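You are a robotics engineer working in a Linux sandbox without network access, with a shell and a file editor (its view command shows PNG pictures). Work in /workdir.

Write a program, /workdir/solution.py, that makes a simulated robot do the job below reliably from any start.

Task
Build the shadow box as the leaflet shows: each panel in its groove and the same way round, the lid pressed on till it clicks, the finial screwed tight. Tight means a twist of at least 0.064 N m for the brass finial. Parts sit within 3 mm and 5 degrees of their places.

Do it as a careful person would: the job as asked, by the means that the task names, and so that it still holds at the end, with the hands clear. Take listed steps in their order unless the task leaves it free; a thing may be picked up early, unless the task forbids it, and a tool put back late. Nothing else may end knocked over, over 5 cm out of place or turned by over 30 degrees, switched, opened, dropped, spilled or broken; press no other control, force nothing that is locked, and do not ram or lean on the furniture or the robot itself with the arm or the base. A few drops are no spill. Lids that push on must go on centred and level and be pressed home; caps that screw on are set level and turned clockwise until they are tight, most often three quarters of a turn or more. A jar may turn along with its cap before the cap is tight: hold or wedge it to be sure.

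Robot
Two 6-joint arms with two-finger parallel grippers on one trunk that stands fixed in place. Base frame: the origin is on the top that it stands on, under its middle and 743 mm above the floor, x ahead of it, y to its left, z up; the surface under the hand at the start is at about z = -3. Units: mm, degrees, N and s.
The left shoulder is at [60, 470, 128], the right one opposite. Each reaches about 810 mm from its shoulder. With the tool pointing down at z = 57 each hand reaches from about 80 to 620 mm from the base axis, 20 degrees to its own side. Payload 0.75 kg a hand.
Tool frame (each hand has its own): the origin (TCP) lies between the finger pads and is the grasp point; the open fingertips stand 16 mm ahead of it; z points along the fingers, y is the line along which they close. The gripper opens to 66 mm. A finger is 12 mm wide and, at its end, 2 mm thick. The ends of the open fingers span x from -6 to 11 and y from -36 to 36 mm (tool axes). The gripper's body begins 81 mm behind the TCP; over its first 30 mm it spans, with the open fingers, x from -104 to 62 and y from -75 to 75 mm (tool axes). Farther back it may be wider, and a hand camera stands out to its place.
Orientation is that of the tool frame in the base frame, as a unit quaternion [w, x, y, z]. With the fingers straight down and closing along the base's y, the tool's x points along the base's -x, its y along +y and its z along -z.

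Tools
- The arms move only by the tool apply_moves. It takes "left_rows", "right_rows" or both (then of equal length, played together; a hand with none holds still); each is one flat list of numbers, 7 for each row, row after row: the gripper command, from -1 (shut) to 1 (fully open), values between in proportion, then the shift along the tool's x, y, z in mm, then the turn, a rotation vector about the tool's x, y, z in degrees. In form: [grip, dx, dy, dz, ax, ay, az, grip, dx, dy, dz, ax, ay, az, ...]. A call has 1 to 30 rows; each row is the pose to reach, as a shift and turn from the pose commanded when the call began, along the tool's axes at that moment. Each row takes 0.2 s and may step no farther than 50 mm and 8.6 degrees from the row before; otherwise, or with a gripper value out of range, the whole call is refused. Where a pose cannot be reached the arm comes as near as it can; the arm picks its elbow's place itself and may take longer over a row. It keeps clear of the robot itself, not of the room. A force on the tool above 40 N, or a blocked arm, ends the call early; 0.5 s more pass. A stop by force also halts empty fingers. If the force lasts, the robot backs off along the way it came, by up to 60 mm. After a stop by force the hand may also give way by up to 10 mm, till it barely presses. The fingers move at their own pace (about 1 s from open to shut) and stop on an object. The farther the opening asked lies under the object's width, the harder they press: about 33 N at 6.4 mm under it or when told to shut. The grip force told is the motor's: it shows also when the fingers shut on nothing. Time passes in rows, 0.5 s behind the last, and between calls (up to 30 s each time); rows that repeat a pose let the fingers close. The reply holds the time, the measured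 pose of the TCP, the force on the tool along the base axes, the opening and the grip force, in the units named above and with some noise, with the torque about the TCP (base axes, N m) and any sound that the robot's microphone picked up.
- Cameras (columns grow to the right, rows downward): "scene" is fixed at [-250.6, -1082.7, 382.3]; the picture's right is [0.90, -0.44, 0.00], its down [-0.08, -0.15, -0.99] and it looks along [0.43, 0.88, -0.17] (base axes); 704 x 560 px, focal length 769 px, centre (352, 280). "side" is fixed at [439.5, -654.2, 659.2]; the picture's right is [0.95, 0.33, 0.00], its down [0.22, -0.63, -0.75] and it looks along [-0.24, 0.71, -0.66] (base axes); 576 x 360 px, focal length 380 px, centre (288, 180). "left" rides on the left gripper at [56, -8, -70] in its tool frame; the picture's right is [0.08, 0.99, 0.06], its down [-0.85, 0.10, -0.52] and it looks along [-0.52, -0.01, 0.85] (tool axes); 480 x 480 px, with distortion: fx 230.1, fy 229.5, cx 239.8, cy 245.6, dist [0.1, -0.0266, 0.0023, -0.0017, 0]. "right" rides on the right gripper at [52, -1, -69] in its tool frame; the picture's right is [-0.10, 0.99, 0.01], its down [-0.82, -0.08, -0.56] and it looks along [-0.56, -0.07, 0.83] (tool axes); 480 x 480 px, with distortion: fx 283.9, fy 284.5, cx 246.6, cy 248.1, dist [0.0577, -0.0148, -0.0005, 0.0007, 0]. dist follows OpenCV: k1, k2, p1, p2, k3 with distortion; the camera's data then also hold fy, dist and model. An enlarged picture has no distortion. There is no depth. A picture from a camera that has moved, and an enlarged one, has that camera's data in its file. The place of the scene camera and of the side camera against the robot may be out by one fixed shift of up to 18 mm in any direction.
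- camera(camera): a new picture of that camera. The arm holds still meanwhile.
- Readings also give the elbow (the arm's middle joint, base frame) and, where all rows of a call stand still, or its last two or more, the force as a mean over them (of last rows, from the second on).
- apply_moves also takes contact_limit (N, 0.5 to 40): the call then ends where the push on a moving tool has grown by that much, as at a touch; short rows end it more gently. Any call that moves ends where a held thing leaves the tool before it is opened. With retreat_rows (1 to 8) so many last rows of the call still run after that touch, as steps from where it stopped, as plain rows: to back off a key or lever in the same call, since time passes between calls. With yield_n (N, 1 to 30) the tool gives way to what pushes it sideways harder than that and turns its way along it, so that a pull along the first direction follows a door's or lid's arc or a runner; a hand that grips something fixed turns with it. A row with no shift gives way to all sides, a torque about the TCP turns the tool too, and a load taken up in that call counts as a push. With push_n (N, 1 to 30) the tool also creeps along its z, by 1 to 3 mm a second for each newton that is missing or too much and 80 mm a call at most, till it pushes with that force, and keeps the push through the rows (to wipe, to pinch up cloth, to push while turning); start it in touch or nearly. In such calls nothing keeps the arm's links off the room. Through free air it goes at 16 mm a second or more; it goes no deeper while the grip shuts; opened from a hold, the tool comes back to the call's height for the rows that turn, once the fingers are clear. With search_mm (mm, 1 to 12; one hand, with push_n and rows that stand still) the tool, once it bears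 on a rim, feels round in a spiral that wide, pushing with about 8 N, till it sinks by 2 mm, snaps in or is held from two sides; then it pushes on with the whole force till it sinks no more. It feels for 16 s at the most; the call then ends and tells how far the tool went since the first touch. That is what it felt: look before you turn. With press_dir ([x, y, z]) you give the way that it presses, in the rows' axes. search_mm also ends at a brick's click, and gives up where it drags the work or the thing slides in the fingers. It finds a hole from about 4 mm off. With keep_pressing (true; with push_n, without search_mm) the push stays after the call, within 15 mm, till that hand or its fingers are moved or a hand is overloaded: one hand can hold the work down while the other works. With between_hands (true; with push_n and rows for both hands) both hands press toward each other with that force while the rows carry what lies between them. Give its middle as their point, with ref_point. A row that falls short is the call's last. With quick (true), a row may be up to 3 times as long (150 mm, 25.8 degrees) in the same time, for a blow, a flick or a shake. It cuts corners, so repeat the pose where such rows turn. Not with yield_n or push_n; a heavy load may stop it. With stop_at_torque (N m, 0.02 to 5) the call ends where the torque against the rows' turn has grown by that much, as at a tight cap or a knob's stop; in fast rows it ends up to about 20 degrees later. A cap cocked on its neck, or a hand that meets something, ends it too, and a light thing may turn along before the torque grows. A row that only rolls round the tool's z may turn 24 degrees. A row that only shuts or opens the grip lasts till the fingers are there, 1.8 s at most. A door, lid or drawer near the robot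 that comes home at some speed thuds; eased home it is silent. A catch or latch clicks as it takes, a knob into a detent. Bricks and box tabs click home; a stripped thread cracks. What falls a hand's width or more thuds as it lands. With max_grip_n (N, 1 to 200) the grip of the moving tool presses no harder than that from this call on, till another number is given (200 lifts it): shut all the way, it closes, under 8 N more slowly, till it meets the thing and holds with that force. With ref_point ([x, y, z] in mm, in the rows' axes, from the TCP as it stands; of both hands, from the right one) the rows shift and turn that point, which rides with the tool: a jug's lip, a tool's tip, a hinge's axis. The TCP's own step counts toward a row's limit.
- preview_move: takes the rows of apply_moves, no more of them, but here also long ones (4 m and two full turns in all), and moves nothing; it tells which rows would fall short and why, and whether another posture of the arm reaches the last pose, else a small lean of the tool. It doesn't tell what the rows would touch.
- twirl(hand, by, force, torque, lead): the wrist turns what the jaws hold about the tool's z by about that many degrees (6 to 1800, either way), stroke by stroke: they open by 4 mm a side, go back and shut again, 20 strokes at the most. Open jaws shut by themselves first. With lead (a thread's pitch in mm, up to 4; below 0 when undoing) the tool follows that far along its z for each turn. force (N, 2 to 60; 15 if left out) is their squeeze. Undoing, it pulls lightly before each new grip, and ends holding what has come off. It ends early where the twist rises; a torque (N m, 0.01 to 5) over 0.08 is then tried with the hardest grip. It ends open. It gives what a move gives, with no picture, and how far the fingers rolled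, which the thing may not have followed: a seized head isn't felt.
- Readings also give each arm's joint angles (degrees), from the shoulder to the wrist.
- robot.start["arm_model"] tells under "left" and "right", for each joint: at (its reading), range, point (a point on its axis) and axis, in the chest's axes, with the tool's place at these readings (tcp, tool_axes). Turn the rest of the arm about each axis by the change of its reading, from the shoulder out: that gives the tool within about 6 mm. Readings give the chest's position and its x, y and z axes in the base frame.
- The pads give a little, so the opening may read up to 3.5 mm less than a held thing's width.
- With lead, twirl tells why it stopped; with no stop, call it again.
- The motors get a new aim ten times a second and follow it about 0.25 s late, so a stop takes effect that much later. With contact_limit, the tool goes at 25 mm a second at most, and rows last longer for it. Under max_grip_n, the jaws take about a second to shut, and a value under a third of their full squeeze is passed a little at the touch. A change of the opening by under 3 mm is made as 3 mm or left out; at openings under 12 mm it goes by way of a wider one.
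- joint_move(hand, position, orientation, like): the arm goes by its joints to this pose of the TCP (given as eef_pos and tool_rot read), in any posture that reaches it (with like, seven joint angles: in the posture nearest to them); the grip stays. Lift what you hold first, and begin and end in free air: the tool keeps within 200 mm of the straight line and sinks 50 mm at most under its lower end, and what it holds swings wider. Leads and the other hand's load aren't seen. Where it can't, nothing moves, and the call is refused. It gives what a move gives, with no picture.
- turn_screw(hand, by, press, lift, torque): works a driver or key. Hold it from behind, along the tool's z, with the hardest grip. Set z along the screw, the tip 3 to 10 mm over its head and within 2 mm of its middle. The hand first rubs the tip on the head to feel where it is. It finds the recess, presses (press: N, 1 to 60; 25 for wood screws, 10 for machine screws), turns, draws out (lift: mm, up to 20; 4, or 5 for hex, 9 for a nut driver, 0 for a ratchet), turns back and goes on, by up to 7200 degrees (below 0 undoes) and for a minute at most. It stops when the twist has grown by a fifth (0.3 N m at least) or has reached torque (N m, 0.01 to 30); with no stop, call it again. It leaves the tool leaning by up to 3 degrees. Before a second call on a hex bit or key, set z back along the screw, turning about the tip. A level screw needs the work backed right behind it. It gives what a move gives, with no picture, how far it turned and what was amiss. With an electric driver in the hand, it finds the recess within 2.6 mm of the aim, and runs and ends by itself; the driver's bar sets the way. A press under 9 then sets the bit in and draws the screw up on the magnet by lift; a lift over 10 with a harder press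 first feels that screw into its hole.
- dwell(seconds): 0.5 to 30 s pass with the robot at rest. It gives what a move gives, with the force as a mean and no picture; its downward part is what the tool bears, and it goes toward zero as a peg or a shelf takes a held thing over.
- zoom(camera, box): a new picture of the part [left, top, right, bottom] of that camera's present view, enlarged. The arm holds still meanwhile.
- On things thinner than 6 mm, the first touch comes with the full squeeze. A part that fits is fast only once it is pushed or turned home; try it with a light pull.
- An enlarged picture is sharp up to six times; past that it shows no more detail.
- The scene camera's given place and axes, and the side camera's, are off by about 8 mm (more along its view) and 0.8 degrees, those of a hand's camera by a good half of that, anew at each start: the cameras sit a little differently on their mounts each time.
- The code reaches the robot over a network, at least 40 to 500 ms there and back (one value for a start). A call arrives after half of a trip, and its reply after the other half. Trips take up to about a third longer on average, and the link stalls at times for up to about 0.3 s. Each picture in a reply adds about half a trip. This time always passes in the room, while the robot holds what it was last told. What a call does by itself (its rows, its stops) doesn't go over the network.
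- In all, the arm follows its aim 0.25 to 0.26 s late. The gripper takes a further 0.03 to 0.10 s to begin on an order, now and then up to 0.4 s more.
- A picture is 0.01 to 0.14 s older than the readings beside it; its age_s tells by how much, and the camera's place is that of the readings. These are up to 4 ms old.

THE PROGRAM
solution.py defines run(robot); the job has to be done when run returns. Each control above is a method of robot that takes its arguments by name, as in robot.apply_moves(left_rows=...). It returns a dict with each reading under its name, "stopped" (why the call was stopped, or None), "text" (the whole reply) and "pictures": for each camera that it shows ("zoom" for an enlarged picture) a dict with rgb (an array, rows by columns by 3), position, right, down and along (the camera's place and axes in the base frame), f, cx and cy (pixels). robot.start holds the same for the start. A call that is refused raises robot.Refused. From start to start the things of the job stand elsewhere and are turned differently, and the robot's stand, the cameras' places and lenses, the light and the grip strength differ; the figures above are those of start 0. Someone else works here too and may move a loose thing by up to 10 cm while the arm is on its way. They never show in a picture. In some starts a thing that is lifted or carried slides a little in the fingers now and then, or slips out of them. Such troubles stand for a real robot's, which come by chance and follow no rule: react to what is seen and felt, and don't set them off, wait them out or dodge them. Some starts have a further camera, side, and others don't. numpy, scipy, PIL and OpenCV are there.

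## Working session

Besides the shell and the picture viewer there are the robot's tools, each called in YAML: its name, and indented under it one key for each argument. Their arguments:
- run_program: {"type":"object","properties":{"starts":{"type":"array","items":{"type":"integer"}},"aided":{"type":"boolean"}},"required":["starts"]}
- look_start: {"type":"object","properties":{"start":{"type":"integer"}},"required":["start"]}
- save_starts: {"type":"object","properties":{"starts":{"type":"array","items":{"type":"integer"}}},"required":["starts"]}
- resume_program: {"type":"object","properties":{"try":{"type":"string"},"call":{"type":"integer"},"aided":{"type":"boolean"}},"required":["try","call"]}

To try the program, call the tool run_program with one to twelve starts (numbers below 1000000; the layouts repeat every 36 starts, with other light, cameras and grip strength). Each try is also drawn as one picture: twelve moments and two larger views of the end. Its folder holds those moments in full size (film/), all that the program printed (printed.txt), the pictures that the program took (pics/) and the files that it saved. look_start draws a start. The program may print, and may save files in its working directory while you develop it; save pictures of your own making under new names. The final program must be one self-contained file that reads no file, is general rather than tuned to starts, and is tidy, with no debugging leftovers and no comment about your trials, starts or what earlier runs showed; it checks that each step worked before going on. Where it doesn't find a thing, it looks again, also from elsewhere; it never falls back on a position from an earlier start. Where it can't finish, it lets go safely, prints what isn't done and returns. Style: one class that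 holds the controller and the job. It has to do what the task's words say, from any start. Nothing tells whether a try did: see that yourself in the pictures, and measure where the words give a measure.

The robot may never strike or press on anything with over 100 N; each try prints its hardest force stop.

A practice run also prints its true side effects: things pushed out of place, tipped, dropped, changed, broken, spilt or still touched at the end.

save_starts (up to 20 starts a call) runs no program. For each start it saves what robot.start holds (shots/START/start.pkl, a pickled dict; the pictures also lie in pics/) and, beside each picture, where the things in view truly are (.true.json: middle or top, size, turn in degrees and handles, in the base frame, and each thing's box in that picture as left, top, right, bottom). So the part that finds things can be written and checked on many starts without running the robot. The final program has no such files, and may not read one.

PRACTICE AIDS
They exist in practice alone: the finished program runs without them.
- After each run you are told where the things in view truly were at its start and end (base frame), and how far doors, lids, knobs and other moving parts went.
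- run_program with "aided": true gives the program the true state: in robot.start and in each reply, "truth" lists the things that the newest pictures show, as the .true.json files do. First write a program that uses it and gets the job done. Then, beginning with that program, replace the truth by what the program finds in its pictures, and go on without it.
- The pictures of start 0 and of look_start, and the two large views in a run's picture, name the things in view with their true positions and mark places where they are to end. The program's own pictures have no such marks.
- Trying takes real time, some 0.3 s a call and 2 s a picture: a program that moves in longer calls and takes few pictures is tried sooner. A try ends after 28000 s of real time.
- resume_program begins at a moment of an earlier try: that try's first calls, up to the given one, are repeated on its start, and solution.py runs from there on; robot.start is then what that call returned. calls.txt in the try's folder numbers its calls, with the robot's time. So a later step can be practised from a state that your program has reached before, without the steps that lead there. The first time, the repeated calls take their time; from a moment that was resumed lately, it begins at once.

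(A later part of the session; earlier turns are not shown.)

```bash
cd /workdir && cat src/a_geometry.py src/e_motion.py
```

```text
"""Builds the shadow box: six panels into their grooves, the lid pressed on, the finial screwed tight.

Every part is a union of convex solids whose edges are fitted to the hand cameras' pictures. All
sightings go into one least-squares estimate, which also yields the errors of the joint readings and
of the camera mounts. One hand carries a part while the other hand's camera watches it.

Lengths are in mm and poses are 4 x 4 matrices. Angles are in degrees, except in twists
(a shift and a rotation vector in radians, six numbers).
"""
import itertools
from functools import lru_cache, partial
from types import SimpleNamespace as Record

import cv2
import numpy as np
from numpy.linalg import inv, norm
from scipy import ndimage
from scipy.linalg import block_diag
from scipy.optimize import linear_sum_assignment
from scipy.spatial import ConvexHull
from scipy.spatial.transform import Rotation

# ---------------------------------------------------------------------------------------- poses


def shift(x=0.0, y=0.0, z=0.0):
    offset = np.stack(np.broadcast_arrays(x, y, z), -1)
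    pose = np.tile(np.eye(4), offset.shape[:-1] + (1, 1))
    pose[..., :3, 3] = offset
    return pose


def turn(i, j, degrees):
    pose = shift(np.zeros(np.shape(degrees)))
    pose[..., i, i] = pose[..., j, j] = np.cos(np.radians(degrees))
    pose[..., j, i] = np.sin(np.radians(degrees))
    pose[..., i, j] = -pose[..., j, i]
    return pose


rx, ry, rz = partial(turn, 1, 2), partial(turn, 2, 0), partial(turn, 0, 1)
DOWN = ry(180)
FLIPS = np.array([np.eye(4), rx(180), ry(180), rz(180)])
UP = np.array([0, 0, 1.0])


def apply(pose, points):
    """Points taken through a pose, or through each of a stack of poses."""
    offset = pose[:3, 3] if pose.ndim == 2 else pose[..., None, :3, 3]
    return np.asarray(points, float) @ np.swapaxes(pose[..., :3, :3], -1, -2) + offset


def twist(goal, pose):
    """The shift and the turn about its own origin that take pose to goal."""
    return np.r_[goal[:3, 3] - pose[:3, 3], Rotation.from_matrix(goal[:3, :3] @ pose[:3, :3].T).as_rotvec()]


def nudge(pose, step):
    moved = shift(*(pose[:3, 3] + step[:3]))
    moved[:3, :3] = cv2.Rodrigues(np.asarray(step[3:], float))[0] @ pose[:3, :3]
    return moved


def swing(axes, pivots, point):
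    """Twists at a point (columns) for one radian about each of some axes."""
    return np.hstack([np.cross(axes, point - pivots), axes]).T


def unit(vectors):
    return vectors / norm(vectors, axis=-1, keepdims=True)


def angle(a, b):
    return np.degrees(np.arccos(np.clip((unit(a) * unit(b)).sum(-1), -1, 1)))


def heading(pose):
    return np.degrees(np.arctan2(pose[..., 1, 0], pose[..., 0, 0]))


def lean(pose):
    return angle(pose[..., :3, 2], UP)


def grid(*values):
    return [a.ravel() for a in np.meshgrid(*values, indexing='ij')]


# ---------------------------------------------------------------------------------------- the arms

SIDES = {'left': 1, 'right': -1}
UPPER_ARM, FOREARM, HAND = np.hypot(300, 60), 300.0, 199.7
BEND = np.degrees(np.arctan2(60, 300))
JOINT_LOW = np.array([-150, -45, 28, -110, 12, -168])
JOINT_HIGH = np.array([150, 63, 168, 110, 119, 168])
LEEWAY = np.array([5, 5, 10, 5, 5, 5])  # by which a move may pass the limits that plans keep to
RAISED = np.array([0, -3, 68, 0, 108, 0])
STROKE = 158  # the tool rolls so far either way when it screws
EMPTY = 0.5  # shut fingers read less than this
FINGERTIP = np.array([4.4, 0, 15])  # between the ends of the fingers, in the tool's frame
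AWKWARD = 150  # a hold that costs more than this is not tried
NARROW = 13  # an opening at which the fingers hide little
SAG = np.array([0, -0.17, -0.13, -0.6, -0.6, 0])  # degrees of command per N m of weight
FRICTION = np.array([0.3, 0.45, 0.35, 0.08, 0.05, 0.2])  # degrees by which a joint trails its command


def links(shoulder, q):
    """Frames of the waist, upper arm, forearm, forearm roll, wrist and tool for joint angles q."""
    q = np.moveaxis(q, -1, 0)
    waist = shift(*shoulder) @ rz(q[0])
    upper = waist @ ry(q[1])
    fore = upper @ shift(60, 0, 300) @ ry(q[2])
    roll = fore @ shift(z=FOREARM) @ rz(q[3])
    wrist = roll @ ry(q[4])
    return np.array([waist, upper, fore, roll, wrist, wrist @ shift(z=HAND) @ rz(q[5])])


def joint_axes(frames):
    return frames[range(6), :3, [2, 1, 1, 2, 1, 2]], frames[:, :3, 3]


def solve_joints(shoulder, tool):
    """Joint angles for a tool pose, elbow up. Beyond reach the elbow comes out straight."""
    wrist = tool[..., :3, 3] - HAND * tool[..., :3, 2] - shoulder
    span = norm(wrist, axis=-1)
    waist = np.degrees(np.arctan2(wrist[..., 1], wrist[..., 0]))
    slope, at_shoulder, at_wrist = np.degrees(np.arccos(np.clip([
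        wrist[..., 2] / span,
        (span ** 2 + UPPER_ARM ** 2 - FOREARM ** 2) / (2 * span * UPPER_ARM),
        (span ** 2 + FOREARM ** 2 - UPPER_ARM ** 2) / (2 * span * FOREARM)], -1, 1)))
    rest = ry(-slope - at_wrist) @ rz(-waist) @ tool
    return np.stack([waist, slope - at_shoulder - BEND, at_shoulder + at_wrist + BEND, *np.degrees([
        np.arctan2(rest[..., 1, 2], rest[..., 0, 2]), np.arccos(np.clip(rest[..., 2, 2], -1, 1)),
        np.arctan2(rest[..., 2, 1], -rest[..., 2, 0])])], -1)


def within_limits(q, slack=0.0):
    return ((q > JOINT_LOW - slack) & (q < JOINT_HIGH + slack)).all(-1)


def weight_torques(frames):
    axes, pivots = joint_axes(frames)
    torques = np.zeros(6)
    for link, kg, middle in (1, 0.8, (30, 0, 150)), (2, 0.75, (0, 0, 150)), (5, 0.9, (-8, 0, -110)):
        torques[:link + 1] -= 9.8e-3 * kg * swing(axes, pivots, apply(frames[link], middle))[2, :link + 1]
    return torques


def arm_balls(frames, opening, tips=True):
    """Balls (middles, radii) that cover an arm, with or without its fingertips. Those of the hand come last."""
    hand = [(0, 0, -150, 38), (0, 0, -100, 35), (48, 0, -88, 30), (-78, 0, -110, 36), (-40, 0, -130, 35)]
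    for side in 1, -1:
        hand += [(0, 50 * side, -100, 30)]
        hand += [(x, side * (opening / 2 + y), z, r) for x, y, z, r in
                 [(0, 18, -50, 24)] + [(0, 11, -20, 14), (2, 5, 0, 8), (2, 2, 11, 5)] * tips]
    groups = ((1, [(0, 0, 220, 32), (0, 0, 295, 30)]), (2, [(0, 0, z, 38) for z in range(0, 301, 60)]), (5, hand))
    return (np.concatenate([apply(frames[link], np.array(balls)[:, :3]) for link, balls in groups], -2),
            np.array([ball[3] for _, balls in groups for ball in balls]))


    # ------------------------------------------------------------------------------------ keeping clear

    def room(self, points, ignore=(), arm=None):
        """How far points are from the fixtures, the things and, if one arm is named, the other."""
        bodies = [(part, np.eye(4)) for part in FIXTURES + self.walls + self.unexplored]
        gaps = distances(points, bodies + [(t.hull, self.placing(t))
                                           for t in self.known([*ignore, arm and self.held(arm)])])
        if arm:
            opposite = self.other(arm)
            for middle, radius in zip(*arm_balls(self.posture(opposite).frames, opposite.opening)):
                gaps = np.minimum(gaps, norm(points - middle, axis=-1) - radius - 10)
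        return gaps

    @staticmethod
    def holder(thing):
        return thing.spot and thing.spot.holder

    def held(self, arm):
        return next((thing for thing in self.things if self.holder(thing) is arm), None)

    def clearance(self, arm, q, ignore=(), tips=True):
        """The least gap round an arm and what it holds, for each row of joint angles."""
        frames = links(arm.shoulder, np.atleast_2d(q))
        points, radii = arm_balls(frames, arm.opening, tips)
        own = norm(points[:, :6, None] - points[:, None, 8:], axis=-1) - radii[:6, None] - radii[8:] + 25
        thing = self.held(arm)
        if thing:
            points = np.concatenate([points, apply(frames[5] @ self.placing(thing, thing.spot.pose), thing.skin)], 1)
            radii = np.pad(radii, (0, len(thing.skin)))
        gaps = np.minimum(self.room(points, ignore, arm), points[..., 2] - self.table) - radii
        return np.minimum(gaps.min(1), own.min((1, 2)))

    def ease(self, arm, tools, ignore=(), tips=True):
        """The clearance at each of a stack of tool poses; far below zero where the joints can't do it.

        The robot keeps a hand off its base by the joints' readings, so the pose that these give has to be clear too.
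        """
        hand, base = wire(finger_shape(arm.opening) + HAND_BODY[:2], 14), [(solid(HOUSING), shift(*arm.shoulder[:2]))]

        def as_read(q):
            return distances(apply(links(arm.shoulder, q - self.unknowns[arm.errors][:6])[5], hand), base).min(1)

        q = solve_joints(arm.shoulder, tools)
        gaps, fine = np.full(q.shape[:-1], -1e3), within_limits(q)
        if fine.any():
            gaps[fine] = np.concatenate([np.minimum(self.clearance(arm, part, ignore, tips), as_read(part) - 9)
                                         for part in np.array_split(q[fine], fine.sum() // 300 + 1)])
        return gaps

    def route(self, arm, goal):
        """Joint angles to pass on a clear way to goal. Ways grow from both ends, mostly upward, till two meet."""
        start = self.posture(arm).q
        need = min(22, *self.clearance(arm, [start, goal])) - 4

        def clear(a, b):
            return self.clearance(arm, np.linspace(a, b, int(norm((b - a) / [2, 2, 2, 3, 3, 6])) + 2)).min() >= need

        if clear(start, goal):
            return [goal]
        trees = [[start]], [[goal]]
        for count, stride in enumerate(np.linspace(0.15, 2, 500)):
            ways, opposite = trees[count % 2], trees[1 - count % 2]
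            way = ways[self.random.integers(len(ways)) * (self.random.random() < stride / 2)]
            via = way[-1] + min(stride * self.random.uniform(0.3, 1), 1) * (RAISED - way[-1]) * [0, 1, 1, 1, 1, 0]
            via = np.clip(via + stride * self.random.normal(size=6) * [10, 6, 6, 10, 10, 10], JOINT_LOW, JOINT_HIGH)
            if clear(way[-1], via):
                ways.append(way + [via])
                for rest in opposite[:1] + opposite[1:][-2:]:
                    if clear(via, rest[-1]):
                        return (rest + [via] + way[::-1] if count % 2 else way + [via] + rest[::-1])[1:]
        raise RuntimeError(f'the {arm.name} arm has no clear way')

    # ------------------------------------------------------------------------------------ moving

    def call(self, control, *arms, **arguments):
        """Runs a control that moves arms, and raises if it was stopped or fell short."""
        self.readings, self.at_rest = control(**arguments), False
        lines = self.readings['text'].splitlines()
        self.clicks += sum(line.startswith('heard') and ('snap' in line or 'click' in line) for line in lines)
        trouble = self.readings['stopped'] or next((line for line in lines if 'out of reach' in line), None)
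        if trouble:
            for arm in arms:
                self.take_over(arm)
            raise RuntimeError(trouble)

    @staticmethod
    def rows(arm, poses):
        steps = inv(arm.command) @ poses
        rows = np.c_[np.full(len(steps), arm.opening / 33 - 1), steps[:, :3, 3],
                     Rotation.from_matrix(steps[:, :3, :3]).as_rotvec(degrees=True)]
        return {arm.name + '_rows': rows.ravel().tolist()}

    def send(self, arm, poses, **options):
        for batch in np.split(poses, range(20, len(poses), 20)):
            self.call(self.robot.apply_moves, arm, **self.rows(arm, batch), **options)
            arm.command = batch[-1]

    def order(self, arm, q):
        """The joint command that brings an arm to true joint angles, given its sag and friction."""
        torques = weight_torques(links(arm.shoulder, q))
        return q - self.joint_errors(arm, torques) + SAG * torques + FRICTION * arm.way

    def aim_at(self, arm, q):
        """Notes an arm's next aim and which way each joint turns for it, and gives the joint command."""
        arm.way, arm.aim = np.clip(arm.way + (q - arm.aim) / 0.2, -1, 1), q
        return self.order(arm, q)

    def take_over(self, arm):
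        """Goes on from wherever a control that moves by itself has left the arm."""
        arm.aim, arm.trim, arm.adrift = self.posture(arm).q, np.eye(4), True
        arm.command = links(arm.shoulder, self.order(arm, arm.aim))[5]

    def anchor(self, arm):
        """Makes the robot's commanded pose the one that is kept here. For free air."""
        quaternion = np.roll(Rotation.from_matrix(arm.command[:3, :3]).as_quat(), 1)
        self.call(self.robot.joint_move, arm, hand=arm.name, position=arm.command[:3, 3].tolist(),
                  orientation=quaternion.tolist(), like=self.readings[arm.name + '_joint angles'])
        arm.adrift = False

    def grip(self, arm, opening):
        """Opens or shuts the fingers, and gives the opening that they reach."""
        if opening != arm.opening:
            arm.opening = opening
            self.send(arm, np.array([arm.command] * 3))
        return self.readings[arm.name + '_opening']

    def follow(self, arm, path, pace=40.0, **options):
        """Passes through true joint angles, at pace mm a row."""
        poses = [arm.command]
        for q in path:
            begin, order = solve_joints(arm.shoulder, poses[-1]), self.aim_at(arm, q)
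            for count in itertools.count(2):
                leg = links(arm.shoulder, np.linspace(begin, order, count))[5]
                steps = inv(leg[:-1]) @ leg[1:]
                if norm(steps[:, :3, 3], axis=1).max() < pace and Rotation.from_matrix(
                        steps[:, :3, :3]).magnitude().max() < np.radians(min(8, pace / 3)):
                    break
            poses += list(leg[1:])
        self.send(arm, np.array(poses[1:] + poses[-1:]), **options)

    def joints_for(self, arm, tools):
        q = solve_joints(arm.shoulder, tools)
        if not within_limits(q, LEEWAY).all():
            raise RuntimeError(f'out of reach for the {arm.name} arm')
        return q

    def travel(self, arm, tool):
        """Takes the tool to a pose in free air, round whatever is in the way."""
        if arm.adrift:
            self.anchor(arm)
        arm.trim, arm.at_work = np.eye(4), False
        self.follow(arm, self.route(arm, self.joints_for(arm, tool)), 28 if self.held(arm) else 42)

    def park(self, arm):
        if norm(twist(arm.home, self.posture(arm).tool) * np.repeat([1, 200], 3)) > 30:
            self.travel(arm, arm.home)
            arm.adrift = True

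    def aimed(self, arm):
        """The pose that the tool was last sent to."""
        return links(arm.shoulder, arm.aim)[5] @ inv(arm.trim)

    def slide(self, arm, *tools, pace=10.0, **options):
        """Takes the tool through poses in straight lines."""
        path, arm.at_work = [self.aimed(arm)], True
        for tool in tools:
            begin, step = path[-1], twist(tool, path[-1])
            path += [nudge(begin, share * step) for share in np.linspace(0, 1, int(norm(step[:3]) / 12) + 2)[1:]]
        self.follow(arm, self.joints_for(arm, np.array(path[1:]) @ arm.trim), pace, **options)

    def slide_both(self, *steps):
        """Moves both hands in time, each through its own stack of up to 30 motions in the base frame."""
        paths = [self.joints_for(arm, motions @ self.aimed(arm) @ arm.trim) for arm, motions in zip(self.arms, steps)]
        rows = {}
        for arm, path in zip(self.arms, paths):
            poses = links(arm.shoulder, np.array([self.aim_at(arm, q) for q in path]))[5]
            rows.update(self.rows(arm, poses))
            arm.command = poses[-1]
        self.call(self.robot.apply_moves, *self.arms, **rows)

    @staticmethod
    def trim(arm, step, ahead):
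        """Corrects the coming moves by step (shift along and turn about the tool's axes) at a point ahead of the TCP.

        The sideways part is left to the wrist, since the larger joints stick in small moves.
        """
        step = np.clip(step, -6, 6)
        x, y = np.degrees(step[:2] / (HAND + ahead))
        arm.trim = arm.trim @ shift(z=step[2] - HAND) @ ry(x) @ rx(-y) @ rz(step[3]) @ shift(z=HAND)

    def miss(self, arm, tool, ahead):
        """The shift along and the turn about the tool's axes that a point ahead of the TCP lacks."""
        error = shift(z=-ahead) @ inv(self.posture(arm).tool) @ tool @ shift(z=ahead)
        return np.r_[error[:3, 3], heading(error)]

    def approach(self, arm, tools, ahead=0.0):
        """Halts at each of some poses to correct the aim."""
        for count, tool in enumerate(tools):
            self.slide(arm, tool, pace=6)
            if self.readings[arm.name + '_wrist_force'][2] > 27:
                raise RuntimeError(f'the {arm.name} hand has met something')
            self.trim(arm, self.miss(arm, tool, ahead) * (0.4 if count else 0.8), ahead)

    def hover(self, arm, tool, ahead, within):
        """Comes down to a pose again and again, correcting the aim, till the miss is within some bounds."""
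        for count in range(8):
            self.slide(arm, tool @ shift(z=-12), tool, pace=4)
            miss = self.miss(arm, tool, ahead)
            if (np.abs(miss) < np.multiply(within, 1 + count / 8)).all():
                break
            self.trim(arm, miss * (0.5 if count else 0.8), ahead)

    def bear_down(self, arm, force):
        """Has the joints push the tool straight down on what it touches, with about that force (N)."""
        before = self.posture(arm)
        per_newton = 1e-3 * SAG * swing(*joint_axes(before.frames), before.tool[:3, 3])[2]
        for _ in range(8):
            lack = force - self.readings[arm.name + '_wrist_force'][2]
            if lack < 1 or self.posture(arm).tool[2, 3] < before.tool[2, 3] - 7:
                break
            self.follow(arm, [arm.aim + min(lack + 1, 8) * per_newton], 3)

    def relax(self, arm):
        """Takes the load off all joints but the tool's roll."""
        arm.aim, arm.way[:5], arm.trim = np.r_[self.posture(arm).q[:5], arm.aim[5]], 0, np.eye(4)
        self.follow(arm, [arm.aim], 4)

    def roll(self, arm, degrees, pace=18, **options):
        """Turns the tool about its axis, and gives the twist that then reads against a clockwise turn."""
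        self.follow(arm, [arm.aim + np.r_[0, 0, 0, 0, 0, degrees]], pace, **options)
        return self.readings[arm.name + '_wrist_torque'][2]

    # ------------------------------------------------------------------------------------ looking

    def snap(self, arm, target=None, radius=0.0):
        """A view from a hand's camera: all of it, or enlarged round a target."""
        if not self.at_rest:
            self.readings, self.at_rest = self.robot.dwell(seconds=0.5), True
        lens = self.robot.start['pictures'][arm.name]
        width = len(lens['rgb'])
        middle, half = np.full(2, width / 2), width / 2
        if target is not None:
            local = apply(inv(self.posture(arm).camera), target)
            slopes = local[:2] / max(local[2], 1)
            half = np.clip(lens['f'] * radius / norm(local) * (1 + slopes @ slopes), 40, half)
            slopes *= 1 + lens.get('dist', [0])[0] * slopes @ slopes
            middle = np.clip(slopes * lens['f'] + (lens['cx'], lens['cy']), half, width - half)
        reply = self.robot.zoom(camera=arm.name, box=np.r_[middle - half, middle + half].astype(int).tolist())
        view = self.make_view(arm, reply['pictures']['zoom'])
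        return view if arm.tone is None else self.balance(view)

    def look(self, arm, target, toward, distance, radius=1e3, past=(), fresh=False):
        """Takes a hand's camera to about a distance from a target, in about a direction, and gives its view.

        The things in past may lie in the line of sight. With fresh, postures unlike earlier ones are preferred.
        """
        count, uniform = 5000, self.random.uniform
        toward = unit(np.asarray(toward, float))
        lines = unit(toward + self.random.normal(size=(count, 3)) * uniform(0, 0.7, (count, 1)))
        far, aside = uniform(0.85, 1.35, count), uniform(-14, 14, count)
        tools = (shift(*target) @ rz(np.degrees(np.arctan2(lines[:, 1], lines[:, 0]))) @ ry(angle(lines, UP))
                 @ shift(z=far * distance) @ DOWN @ rz(uniform(0, 360, count)) @ rx(-21) @ ry(aside) @ inv(arm.mount))
        q = solve_joints(arm.shoulder, tools)
        cost = angle(lines, toward) + 40 * np.abs(far - 1) + 0.2 * np.abs(aside)
        if fresh:
            earlier = np.array([s.read[arm.name] for s in self.sightings if s.arm is arm] + [self.posture(arm).q])
            cost -= 0.5 * norm((q[:, None] - earlier) * [1, 1, 1, 1, 1, 0.6], axis=2).min(1)
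        else:
            cost += 0.03 * norm(q - self.posture(arm).q, axis=1) + 12 * (tools @ arm.mount)[:, 2, 1]
        order = np.argsort(cost)
        order = order[within_limits(q[order]) & (arm.side * q[order, 0] < 55)]  # the arm keeps to the table's side
        for batch in np.array_split(order, len(order) // 150 + 1) if len(order) else ():
            sight = target + lines[batch, None] * np.linspace(40, distance * 0.8, 7)[:, None]
            hidden = np.maximum(20 - self.room(sight, past, arm).min(1), 0)
            fine = self.clearance(arm, q[batch]) > 25
            if fine.any():
                self.travel(arm, tools[batch[fine][(cost[batch] + hidden)[fine].argmin()]])
                if 'leant' not in self.readings['text']:
                    return self.snap(arm, target, radius)
                self.park(arm)
        raise RuntimeError(f'the {arm.name} arm has nowhere to look from')

    def look_at(self, arm, thing, toward, slack=0.0, **options):
        return self.look(arm, self.middle(thing), toward, 150 + 1.2 * thing.radius, thing.radius + 20 + slack,
                         self.things, **options)

    def nearest_arm(self, point):
        """The arm on that side of the table, unless it holds something."""
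        arm = self.arms[int(point[1] < 0)]
        return self.other(arm) if self.held(arm) else arm
```

View /workdir/runs/079_start285/film.png

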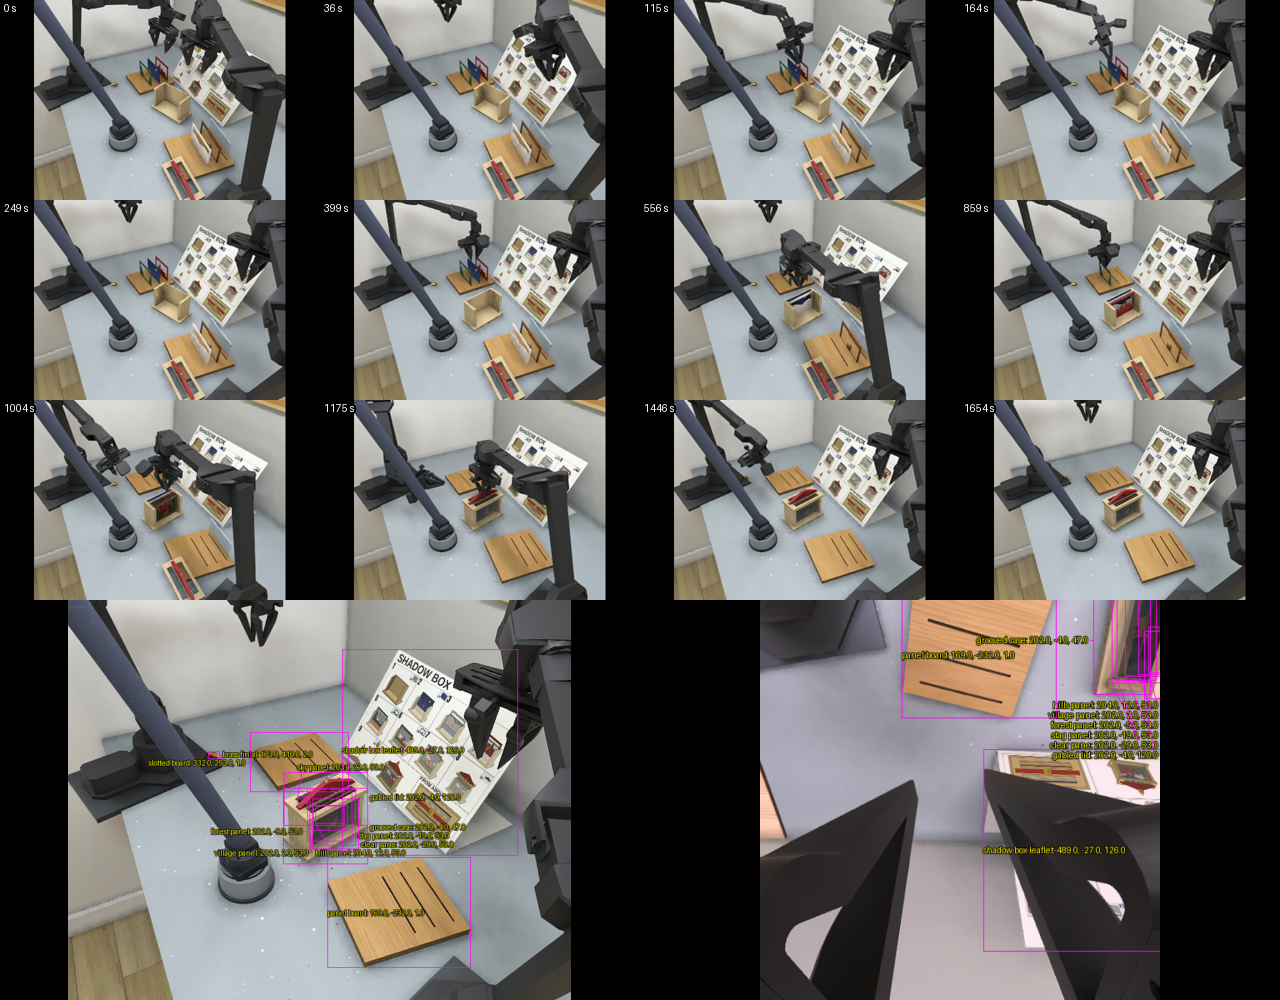

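```bash
cd /workdir && cat src/b_shapes.py src/i_run.py; ls runs/079_start285/pics | tail -8; ls runs/079_start281/pics | tail -8; tail -5 runs/079_start285/calls.txt | cut -c1-200; cat dev/tail.py; cat build.sh
```

```text
# ---------------------------------------------------------------------------------------- shapes

# Colours against the table's: warmth, its fall with lightness, magenta, their spread; lightness, its spread.
PAINTS = np.array([
    [0.13, 0.0, 0.0, 0.09, 0.2, 0.3],
    [0.4, 0.32, -0.045, 0.16, 0.0, 1.5],
    [0.66, 0.2, 0.0, 0.18, 0.0, 1.5],
    [0.95, 0.0, 0.44, 0.35, 0.0, 9.0],
    [1.12, 0.0, -0.27, 0.32, 0.0, 9.0],
    [0.1, 0.0, 0.0, 0.3, -1.3, 0.45],
    [-0.48, 0.0, 0.08, 0.25, -0.9, 0.7],
    [0.19, 0.25, -0.02, 0.16, 0.0, 0.7],
    [0.05, 0.0, -0.3, 0.2, -0.8, 0.7],
    [0.6, 0.15, 0.02, 0.24, -0.8, 0.45],
    [0.0, 0.0, -0.02, 0.15, 0.1, 0.45],
    [0.5, 0.0, -0.1, 0.4, 0.0, 0.6]])
PAPER, WOOD, OAK, RED, BRASS, BLACK, NAVY, WHITE, GREEN, BROWN, FROST, YELLOW = range(len(PAINTS))

# Nominal sizes; the kit's common scale is measured.
CASE_TOP, CASE_FLOOR, CASE_INNER, CASE_OUTER, CASE_DEPTH = 112.2, 10.7, 70.75, 77.8, 35.5
GROOVES = 27.5 - 11 * np.arange(6)
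PANEL_HALF, PANEL_HEIGHT, PANEL_TOP_IN_SLOT = 70.0, 100.0, 103.2
SLOT_ROWS = ((-25, 25, 75), (-75, -25, 25), (5, 45, 85), (-85, -45, -5))
LID_SKIRT, GABLE_TOP, STUD_TOP = 7.0, 45.0, 51.6
LID_SEAT = CASE_TOP - LID_SKIRT
FINIAL_RADIUS, FINIAL_FOOT, FINIAL_POINT = 10.0, 8.0, 22.0
TIGHT = 0.064  # N m


def box(xs, ys, zs):
    return np.array(list(itertools.product(xs, ys, zs)), float)


def prism(outline, axis, ends):
    return np.vstack([np.insert(np.array(outline, float), axis, end, 1) for end in ends])


def ring(radius, sides=20):
    return radius * rz(np.arange(sides) * 360 / sides)[:, :2, 0]


def both(half):
    return -half, half


def solid(corners, paint=BLACK):
    planes = ConvexHull(corners).equations
    planes = planes[np.unique(np.round(planes, 3) + 0.0, axis=0, return_index=True)[1]]
    on = (np.abs(corners @ planes[:, :3].T + planes[:, 3]) < 1e-3).astype(int)
    return Record(corners=corners, planes=planes, paint=paint, edges=corners[np.argwhere(np.tril(on @ on.T > 1, -1))])


def wall(pose):
    return solid(apply(pose, box(both(900), (0, 400), both(900))))


def wire(solids, step):
    """Points on the edges of solids, about a step apart."""
    points = np.vstack([np.linspace(a, b, int(norm(b - a) / step) + 2) for part in solids for a, b in part.edges])
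    return points[np.unique(points // (step / 3), axis=0, return_index=True)[1]]


def distances(points, bodies):
    """How far points lie outside all of some bodies (solid, placing)."""
    flat = points.reshape(-1, 3).T
    gaps = [(planes[:, :3] @ flat + planes[:, 3:]).max(0) for planes in (b.planes @ inv(p) for b, p in bodies)]
    return np.min(gaps, 0).reshape(points.shape[:-1])


def case_shape():
    """Origin under its middle, the back wall at +y. The ribs come last."""
    walls = (CASE_FLOOR, CASE_TOP)
    parts = [box(both(88), both(45.9), (0, CASE_FLOOR)), box(both(CASE_INNER), (31.5, CASE_DEPTH), walls)]
    parts += [box((side * CASE_INNER, side * CASE_OUTER), both(CASE_DEPTH), walls) for side in (1, -1)]
    for side, middle in itertools.product((1, -1), range(-33, 34, 11)):
        outline = [(np.clip(middle + y, -CASE_DEPTH, 32), z)
                   for half, z in ((3.63, CASE_FLOOR), (3.63, CASE_TOP - 6.4), (1.63, CASE_TOP)) for y in both(half)]
        parts.append(prism(outline + [(-CASE_DEPTH, CASE_TOP)] * (middle == -33), 0, (side * 65.7, side * CASE_INNER)))
    return [solid(part, WOOD) for part in parts]


def panel_shape(paint, sill, *figures):
    """Origin in the middle of its top edge, the front at -y. Figures stand on the frame's sill."""
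    parts = [box(both(70), both(1.5), (89, 100)), box(both(70), both(1.5), (0, sill))]
    parts += [box((side * 61, side * 70), both(1.5), (sill, 89)) for side in (1, -1)]
    parts += [prism(np.reshape(figure, (-1, 2)), 1, both(1.5)) for figure in figures]
    return [solid(part - [0, 0, PANEL_HEIGHT], paint) for part in parts]


def panel_rim(inset):
    """Points all round a panel, some way in from its edges; those of the top edge come first."""
    corners = box(both(PANEL_HALF - inset), [0], (-inset, inset - PANEL_HEIGHT))[[0, 2, 3, 1, 0]]
    return np.linspace(corners[:-1], corners[1:], 21, axis=1)[:, 1::2].reshape(-1, 3)


def fir(x, height):
    return [np.array([(-half, foot), (0, tip), (half, foot)]) * height + (x, 18)
            for half, foot, tip in ((0.29, 0.07, 0.65), (0.22, 0.35, 0.85), (0.14, 0.62, 1))]


def lid_shape():
    """Origin in the middle of the skirt's lower rim."""
    plate, skirt = (LID_SKIRT, 12), (0, LID_SKIRT)
    parts = [box(both(62), both(9), plate)]
    for side in 1, -1:
        parts += [box(both(82.6), (side * 30, side * 40.1), plate), box((side * 62, side * 82.6), both(30), plate),
                  box(both(82.6), (side * 36.1, side * 40.1), skirt),
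                  box((side * 78.6, side * 82.6), both(36.1), skirt)]
    gable = prism([(x, z) for half, z in ((76, 12), (76, 16), (11, GABLE_TOP)) for x in both(half)], 1, both(6))
    stud = prism(ring(2.45, 10), 2, (GABLE_TOP, STUD_TOP))
    return [solid(gable, RED), solid(stud, BRASS)] + [solid(part, WOOD) for part in parts]


def finial_shape():
    """Origin in the middle of its barrel, the point at +z."""
    profile = (FINIAL_RADIUS, -FINIAL_FOOT), (FINIAL_RADIUS, 8), (4.85, 13), (1, FINIAL_POINT)
    rings = [prism(ring(radius), 2, [z]) for radius, z in profile]
    return [solid(np.vstack(pair), BRASS) for pair in zip(rings, rings[1:])]


def leaflet_shape():
    """Origin under the middle of its front edge; it leans toward +y. The plan view is printed low on the right."""
    plan = prism([(z * 135 / 265 - y, z) for z in (10, 75) for y in (0, 0.2)], 0, (60, 190))
    return [solid(prism([(0, 0), (135, 265), (193, 0)], 0, both(210)), PAPER), solid(plan, OAK)]


@lru_cache(None)
def finger_shape(opening):
    sections = (((-0.5, 9.3), (-0.8, 1), 15), ((-12.8, 16.4), (2.5, 16.3), -20), ((-24, 22.5), (5, 30), -50))
    return [solid(np.vstack([box(xs, side * np.add(ys, opening / 2), [z]) for xs, ys, z in pair]))
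            for pair in zip(sections, sections[1:]) for side in (1, -1)]


# From the back groove to the front one, each as the leaflet shows it from the front.
PANELS = {
    'sky panel': [solid(box(both(70), both(1.5), (-100, 0)), NAVY),
                  solid(prism(ring(7.3, 12) + (33, -22.2), 1, (-1.51, -1.5)), YELLOW)],
    'hills panel': panel_shape(WHITE, 48, (-61, 48, -61, 63, -50, 66.5, -36, 69, -22, 65.5, 8, 48),
                               (6, 48, 28, 56.5, 46, 60, 61, 57.5, 61, 48)),
    'village panel': panel_shape(RED, 28, (-41, 28, -41, 43.5, -30, 51.5, -19, 43.5, -19, 28),
                                 (-14, 28, -14, 49, -4, 57, 6, 49, 6, 28), (14, 28, 14, 60, 19.5, 80, 25, 60, 25, 28),
                                 (25, 28, 25, 44, 36, 52.5, 48, 44, 48, 28)),
    'forest panel': panel_shape(GREEN, 18, *fir(-50, 58), *fir(-32.3, 26.5), *fir(52, 40)),
    'stag panel': panel_shape(BROWN, 10, (-9, 22, -9, 31, -5, 32.5, 14.5, 32.5, 14.5, 22),
                              (9.5, 32.5, 12.5, 39.5, 16, 41.5, 21.5, 39.5, 21.5, 35.5, 14.5, 32.5),
                              (12.5, 39.5, 8, 48, 10, 49, 15, 41), (14, 41, 16.7, 49, 19, 48, 16.5, 41),
                              *[(x - 1.6, 10, x - 1.6, 22, x + 1.6, 22, x + 1.6, 10) for x in (-7.3, -2.2, 7, 12.7)]),
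    'clear pane': [solid(box(both(70), both(1.5), (-11, 0)), FROST)],
}
HAND_BODY = [solid(box(both(22), both(74), (-112, -82))), solid(box((-104, 62), both(24), (-135, -83))),
             solid(box(both(28), both(32), (-230, -110)))]
# The robot's own mast and arm bases, and the nearest that walls or other things behind the bases can be.
FIXTURES = [solid(prism(ring(55, 8), 2, (-20, 110))),
            solid(np.vstack([box(both(25), both(25), [100]), box((-350, -150), both(25), [600])]))]
HOUSING = prism([(x, y) for x, half in ((-205, 100), (61, 100), (105, 56)) for y in both(half)], 2, (0, 85.4))
FIXTURES += [solid(part + (60, 470 * side, 0)) for side in (1, -1) for part in (
    box((-215, 106), both(108), (-20, 8)), 0.93 * HOUSING, prism(ring(66, 12), 2, (0, 150)))]
FIXTURES += [wall(shift(x, y) @ rz(yaw)) for x, y, yaw in ((50, 589, 9), (0, 595, 0), (166, 595, -14), (0, -670, 180))]


    # ------------------------------------------------------------------------------------ all of it

    def clear_hands(self, keep=()):
        """Takes both hands out of the work and parks them. They put down what they hold, but for the things to keep."""
        for arm in self.arms:
            thing, opening = self.held(arm), self.readings[arm.name + '_opening']
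            if arm.at_work:
                self.relax(arm)
            if arm.opening == 0 and (not thing or thing.seat or opening < EMPTY):
                self.let_go(arm, min(opening + NARROW, 66), 0)
            for _ in range(6):
                if arm.at_work and self.clearance(arm, self.posture(arm).q)[0] < 15:
                    self.withdraw(arm, 25 * (UP if self.held(arm) else -self.aimed(arm)[:3, 2]))
        for arm in sorted(self.arms, key=lambda a: bool(self.held(a))):
            thing = self.held(arm)
            if thing and not any(thing is other for other in keep):
                self.set_down(arm, self.bed_for(thing) if thing.name in PANELS else thing.taken.pose)
            self.park(arm)

    def recover(self, thing):
        """After a failure, clears the hands and finds the case and the thing at hand again."""
        self.clear_hands([*self.panels, self.lid])
        if not thing:
            return
        for part in self.things:
            if part.seat:
                part.spot = None
        if self.case.spot:
            self.renew(self.case)
        arm = self.nearest_arm(self.random.normal(size=2))
        if not (self.case.spot and self.see(self.look_at(arm, self.case, (0, 0.8 * arm.side, 1), 20), self.case)):
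            self.find(self.case)
        if thing is self.case or thing.seat or self.holder(thing):
            pass
        elif thing.name in PANELS:
            self.find_again(thing)
        else:
            self.find(thing)
        for arm in self.arms:
            self.park(arm)

    def achieve(self, task, step, thing):
        """Runs a step till it works, a few times at most. Tells whether it did."""
        for self.attempt in range(10):
            try:
                if self.attempt:
                    self.recover(thing)
                step()
                return True
            except (RuntimeError, np.linalg.LinAlgError, self.robot.Refused) as trouble:
                print(f'{task}: {trouble}')
        return False

    def run(self):
        steps = [('find the case', self.calibrate, None), ('find the parts', self.find_parts, None),
                 ('bring the case within reach', self.place_case, self.case),
                 *[(f'fit the {panel.name}', partial(self.fit_panel, panel), panel) for panel in self.panels],
                 ('press the lid on', self.fit_lid, self.lid), ('check the lid', self.check_lid, self.lid),
                 ('set the finial on', self.fit_finial, self.finial),
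                 ('screw the finial tight', self.screw_finial, self.finial)]
        while steps and self.achieve(*steps[0]):
            steps.pop(0)
        self.achieve('clear the hands', self.clear_hands, None)
        print('Not done: ' + ', '.join(step[0] for step in steps) if steps else 'The shadow box is built.')


def run(robot):
    ShadowBoxBuilder(robot).run()
832_zoom.json
832_zoom.png
835_zoom.json
835_zoom.png
838_zoom.json
838_zoom.png
841_zoom.json
841_zoom.png
733_zoom.json
733_zoom.png
736_zoom.json
736_zoom.png
739_zoom.json
739_zoom.png
742_zoom.json
742_zoom.png
781 1640.7 s zoom
782 1649.2 s apply_moves
783 1651.0 s apply_moves
784 1652.6 s apply_moves
785 1654.2 s apply_moves


# ======== dev tail
import pickle, time, os, sys, traceback
np.set_printoptions(suppress=True,precision=1,linewidth=220)
cv2.setNumThreads(1)
class Rec:
    def __init__(s,r): s.r=r; s.start=r.start; s.Refused=r.Refused; s.f=open('rec.pkl','wb'); pickle.dump(r.start,s.f); s.n=0; s.last=r.start
    def __getattr__(s,name):
        def f(**kw):
            try: out=getattr(s.r,name)(**kw)
            except s.Refused as e: pickle.dump((name,kw,str(e)),s.f); raise
            s.n+=1; o=dict(out); o['pictures']={k:{**p,'rgb':cv2.imencode('.png',p['rgb'])[1]} for k,p in (out.get('pictures') or {}).items()}
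            pickle.dump((name,kw,o),s.f); s.f.flush(); s.last=out; return out
        return f
class Dev(ShadowBoxBuilder):
    nv=0; draw_all=False; out='.'
    def dbg(s,*a):
        print(f"[{s.robot.n} t{s.readings['t']:.0f}]",*[np.array2string(x.ravel()) if isinstance(x,np.ndarray) else f'{x:.2f}' if isinstance(x,float) else x for x in a],file=s.log,flush=True)
        if a[0]=='mark': s.save()
    def save(s):
        pickle.dump(({k:v for k,v in s.__dict__.items() if k not in('robot','log','survey','lastfit','out')},None,s.robot.start),open(f'{s.out}/state{s.robot.n}.pkl','wb'))
    def make_view(s,arm,p):
        v=super().make_view(arm,p); v.rgb=p['rgb']; s.nv+=1; v.id=s.robot.n
        for t in s.robot.last.get('truth') or []: s.truth[t['name']]=t
        return v
    def fit(s,*a,**k):
        s.lastfit=super().fit(*a,**k); return s.lastfit
    def overlay(s,v,t,pose,tag=''):
        im=v.rgb[:,:,::-1].copy(); P=s.placing(t,pose); c=visible_edges(v,t.solids,P,s.screens(v,t),6)
        for p,bd in zip(project(v,apply(P,c.points))[0],c.border): cv2.circle(im,tuple((p*8).astype(int).tolist()),7,(255,0,255) if bd else (255,0,0),-1,cv2.LINE_AA,3)
        cv2.imwrite(f'{s.out}/o{v.id:03d}_{t.name.split()[0]}{tag}.jpg',im)
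    def see(s,v,t):
        before=s.expectation(v.arm,v.read,t.spot)[0]; ok=super().see(v,t); f=s.lastfit
        s.dbg('  see' if ok else '  MISS',v.id,v.arm.name[0],t.name,f.share,f.count,twist(s.expectation(v.arm,v.read,t.spot)[0],before)*[1,1,1,57,57,57],*(['misfit',s.sightings[-1].misfit] if ok else []))
        if s.draw_all or not ok: s.overlay(v,t,f.pose,'' if ok else '_x')
        if f.share>.5:
            u=np.random.default_rng(1).integers(0,480,(3000,2)); d,p,_=cast(v,u*1.,[(t.solids,s.placing(t,f.pose))]); k=(p>=0)&(d<cast(v,u*1.,s.screens(v,t))[0])
            pickle.dump((t.name,v.id,f.share,p[k][:40],v.features[u[k,1],u[k,0]][:40]),open(s.out+'/col.pkl','ab'))
        if t.spot.holder and 'pane' in t.name:
            X,Z=np.meshgrid(np.arange(-75,75,.25),np.arange(5,-105,-.25)); u=project(v,apply(s.placing(t,f.pose),np.stack([X,0*X,Z],-1)))[0]
            cv2.imwrite(f'{s.out}/r{v.id:03d}_{t.name.split()[0]}.jpg',cv2.remap(v.rgb[:,:,::-1],u.astype(np.float32),None,cv2.INTER_CUBIC))
        return ok
    def miss(s,*a):
        m=super().miss(*a); s.trims.append(m); return m
    trims=[]
    def approach(s,*a,**k):
        s.trims=[]; r=super().approach(*a,**k); s.dbg('  approach',*s.trims); return r
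    def hover(s,*a,**k):
        s.trims=[]; r=super().hover(*a,**k); s.dbg('  hover',*s.trims); return r
    def call(s,control,*arm,**kw):
        try: super().call(control,*arm,**kw)
        finally:
            x=[l for l in s.readings.get('text','').split('\n') if l and not l.startswith(('t:','head','left_','right_','chest','left joints','right joints','stops so'))]
            if x: s.dbg('  TEXT',x)
    def grip(s,arm,o):
        r=super().grip(arm,o)
        if o==0: s.dbg('  grip',r)
        return r
    def locate_panel(s,p,V):
        ok=super().locate_panel(p,V); t=s.truth.get(p.name,{})
        s.dbg('located',*([s.middle(p),lean(s.where(p))] if ok else [ok]),'true',t.get('centre'),t.get('tilt')); return ok
def traced(name):
    f=getattr(ShadowBoxBuilder,name)
    def g(s,*a,**k):
        s.dbg('>',name,*[x.name for x in a if hasattr(x,'name')],'cpu',int(time.process_time()),'scale',f'{s.scale:.4f}')
        if name in ('place_case','fit_panel','fit_lid','fit_finial','recover'): s.save()
        try: return f(s,*a,**k)
        except RuntimeError as e: s.dbg('FAIL',name,str(e)); raise
    setattr(Dev,name,g)
for n in 'calibrate find_parts check_lid check_finial clear_hands find find_panels find_again pick place_case fit_panel fit_lid fit_finial stand_finial screw_finial recover drag hoist examine hand_over take_panel'.split():
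    if hasattr(ShadowBoxBuilder,n): traced(n)
def run(robot):
    B=Dev(Rec(robot)); B.log=open('log.txt','w'); B.truth={}
    try: B.run()
    except RuntimeError as e: print('ERR',e)
    finally: B.dbg('END cpu',int(time.process_time()))
def resumed(robot,path):
    D,_,st=pickle.load(open(path,'rb')); R=Rec(robot); R.start=st; B=Dev(R); B.__dict__.update(D); B.log=open('log.txt','w'); B.at_rest=False
    if path.split('runs/')[1][:3]<'060':
        for a in B.arms: e=B.unknowns[a.errors]; e[8:11]=e[8:11]@a.mount[:3,:3]; e[11:]=e[11:]@a.mount[:3,:3]
        B.adjust()
    for a in B.arms: a.home=shift(252,288*a.side,332)@DOWN
    R.n=int(path.split('state')[-1][:-4]); return B
def tr(s,*names):
    r=s.robot.camera(camera='scene')
    for t in r.get('truth') or []:
        if any(n in t['name'] for n in names): print('   TRUE',t['name'],t['centre'],t['yaw'],t['tilt'],t['foot_top_z'])
def st(s,arm,tag):
    print(tag,s.robot.n,'tip',apply(s.posture(arm).tool,(4.4,0,15)),'F',s.readings[arm.name+'_wrist_force'],'open',s.readings[arm.name+'_opening'])
def auto(robot,*paths):
    import glob
    def d(f):
        r=pickle.load(open(f,'rb'))[0]['readings']; return sum(norm(np.subtract(r[k],robot.start[k])) for k in ('left_eef_pos','right_eef_pos'))+abs(r['t']-robot.start['t'])/10
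    F=sum([glob.glob('/workdir/runs/'+p+'.pkl') for p in paths],[]); f=min(F,key=d); print(f,round(d(f),1)); return resumed(robot,f)
#!/bin/bash
# build.sh [clean]: concatenates src into solution.py (with the dev tail unless clean); keeps a copy under the next run number
cd /workdir; mkdir -p builds; n=$(printf %03d $((10#$(ls runs | tail -1 | cut -c1-3)+1)))
cat src/[a-y]_*.py > builds/$n.py
if [ "$1" = clean ]; then grep -v "^ *self.dbg(" builds/$n.py > solution.py; else cat builds/$n.py dev/tail.py $1 > solution.py; fi
python -c "import ast;ast.parse(open('solution.py').read())" && echo built $n $(wc -l < builds/$n.py) lines
python dev/names.py
```

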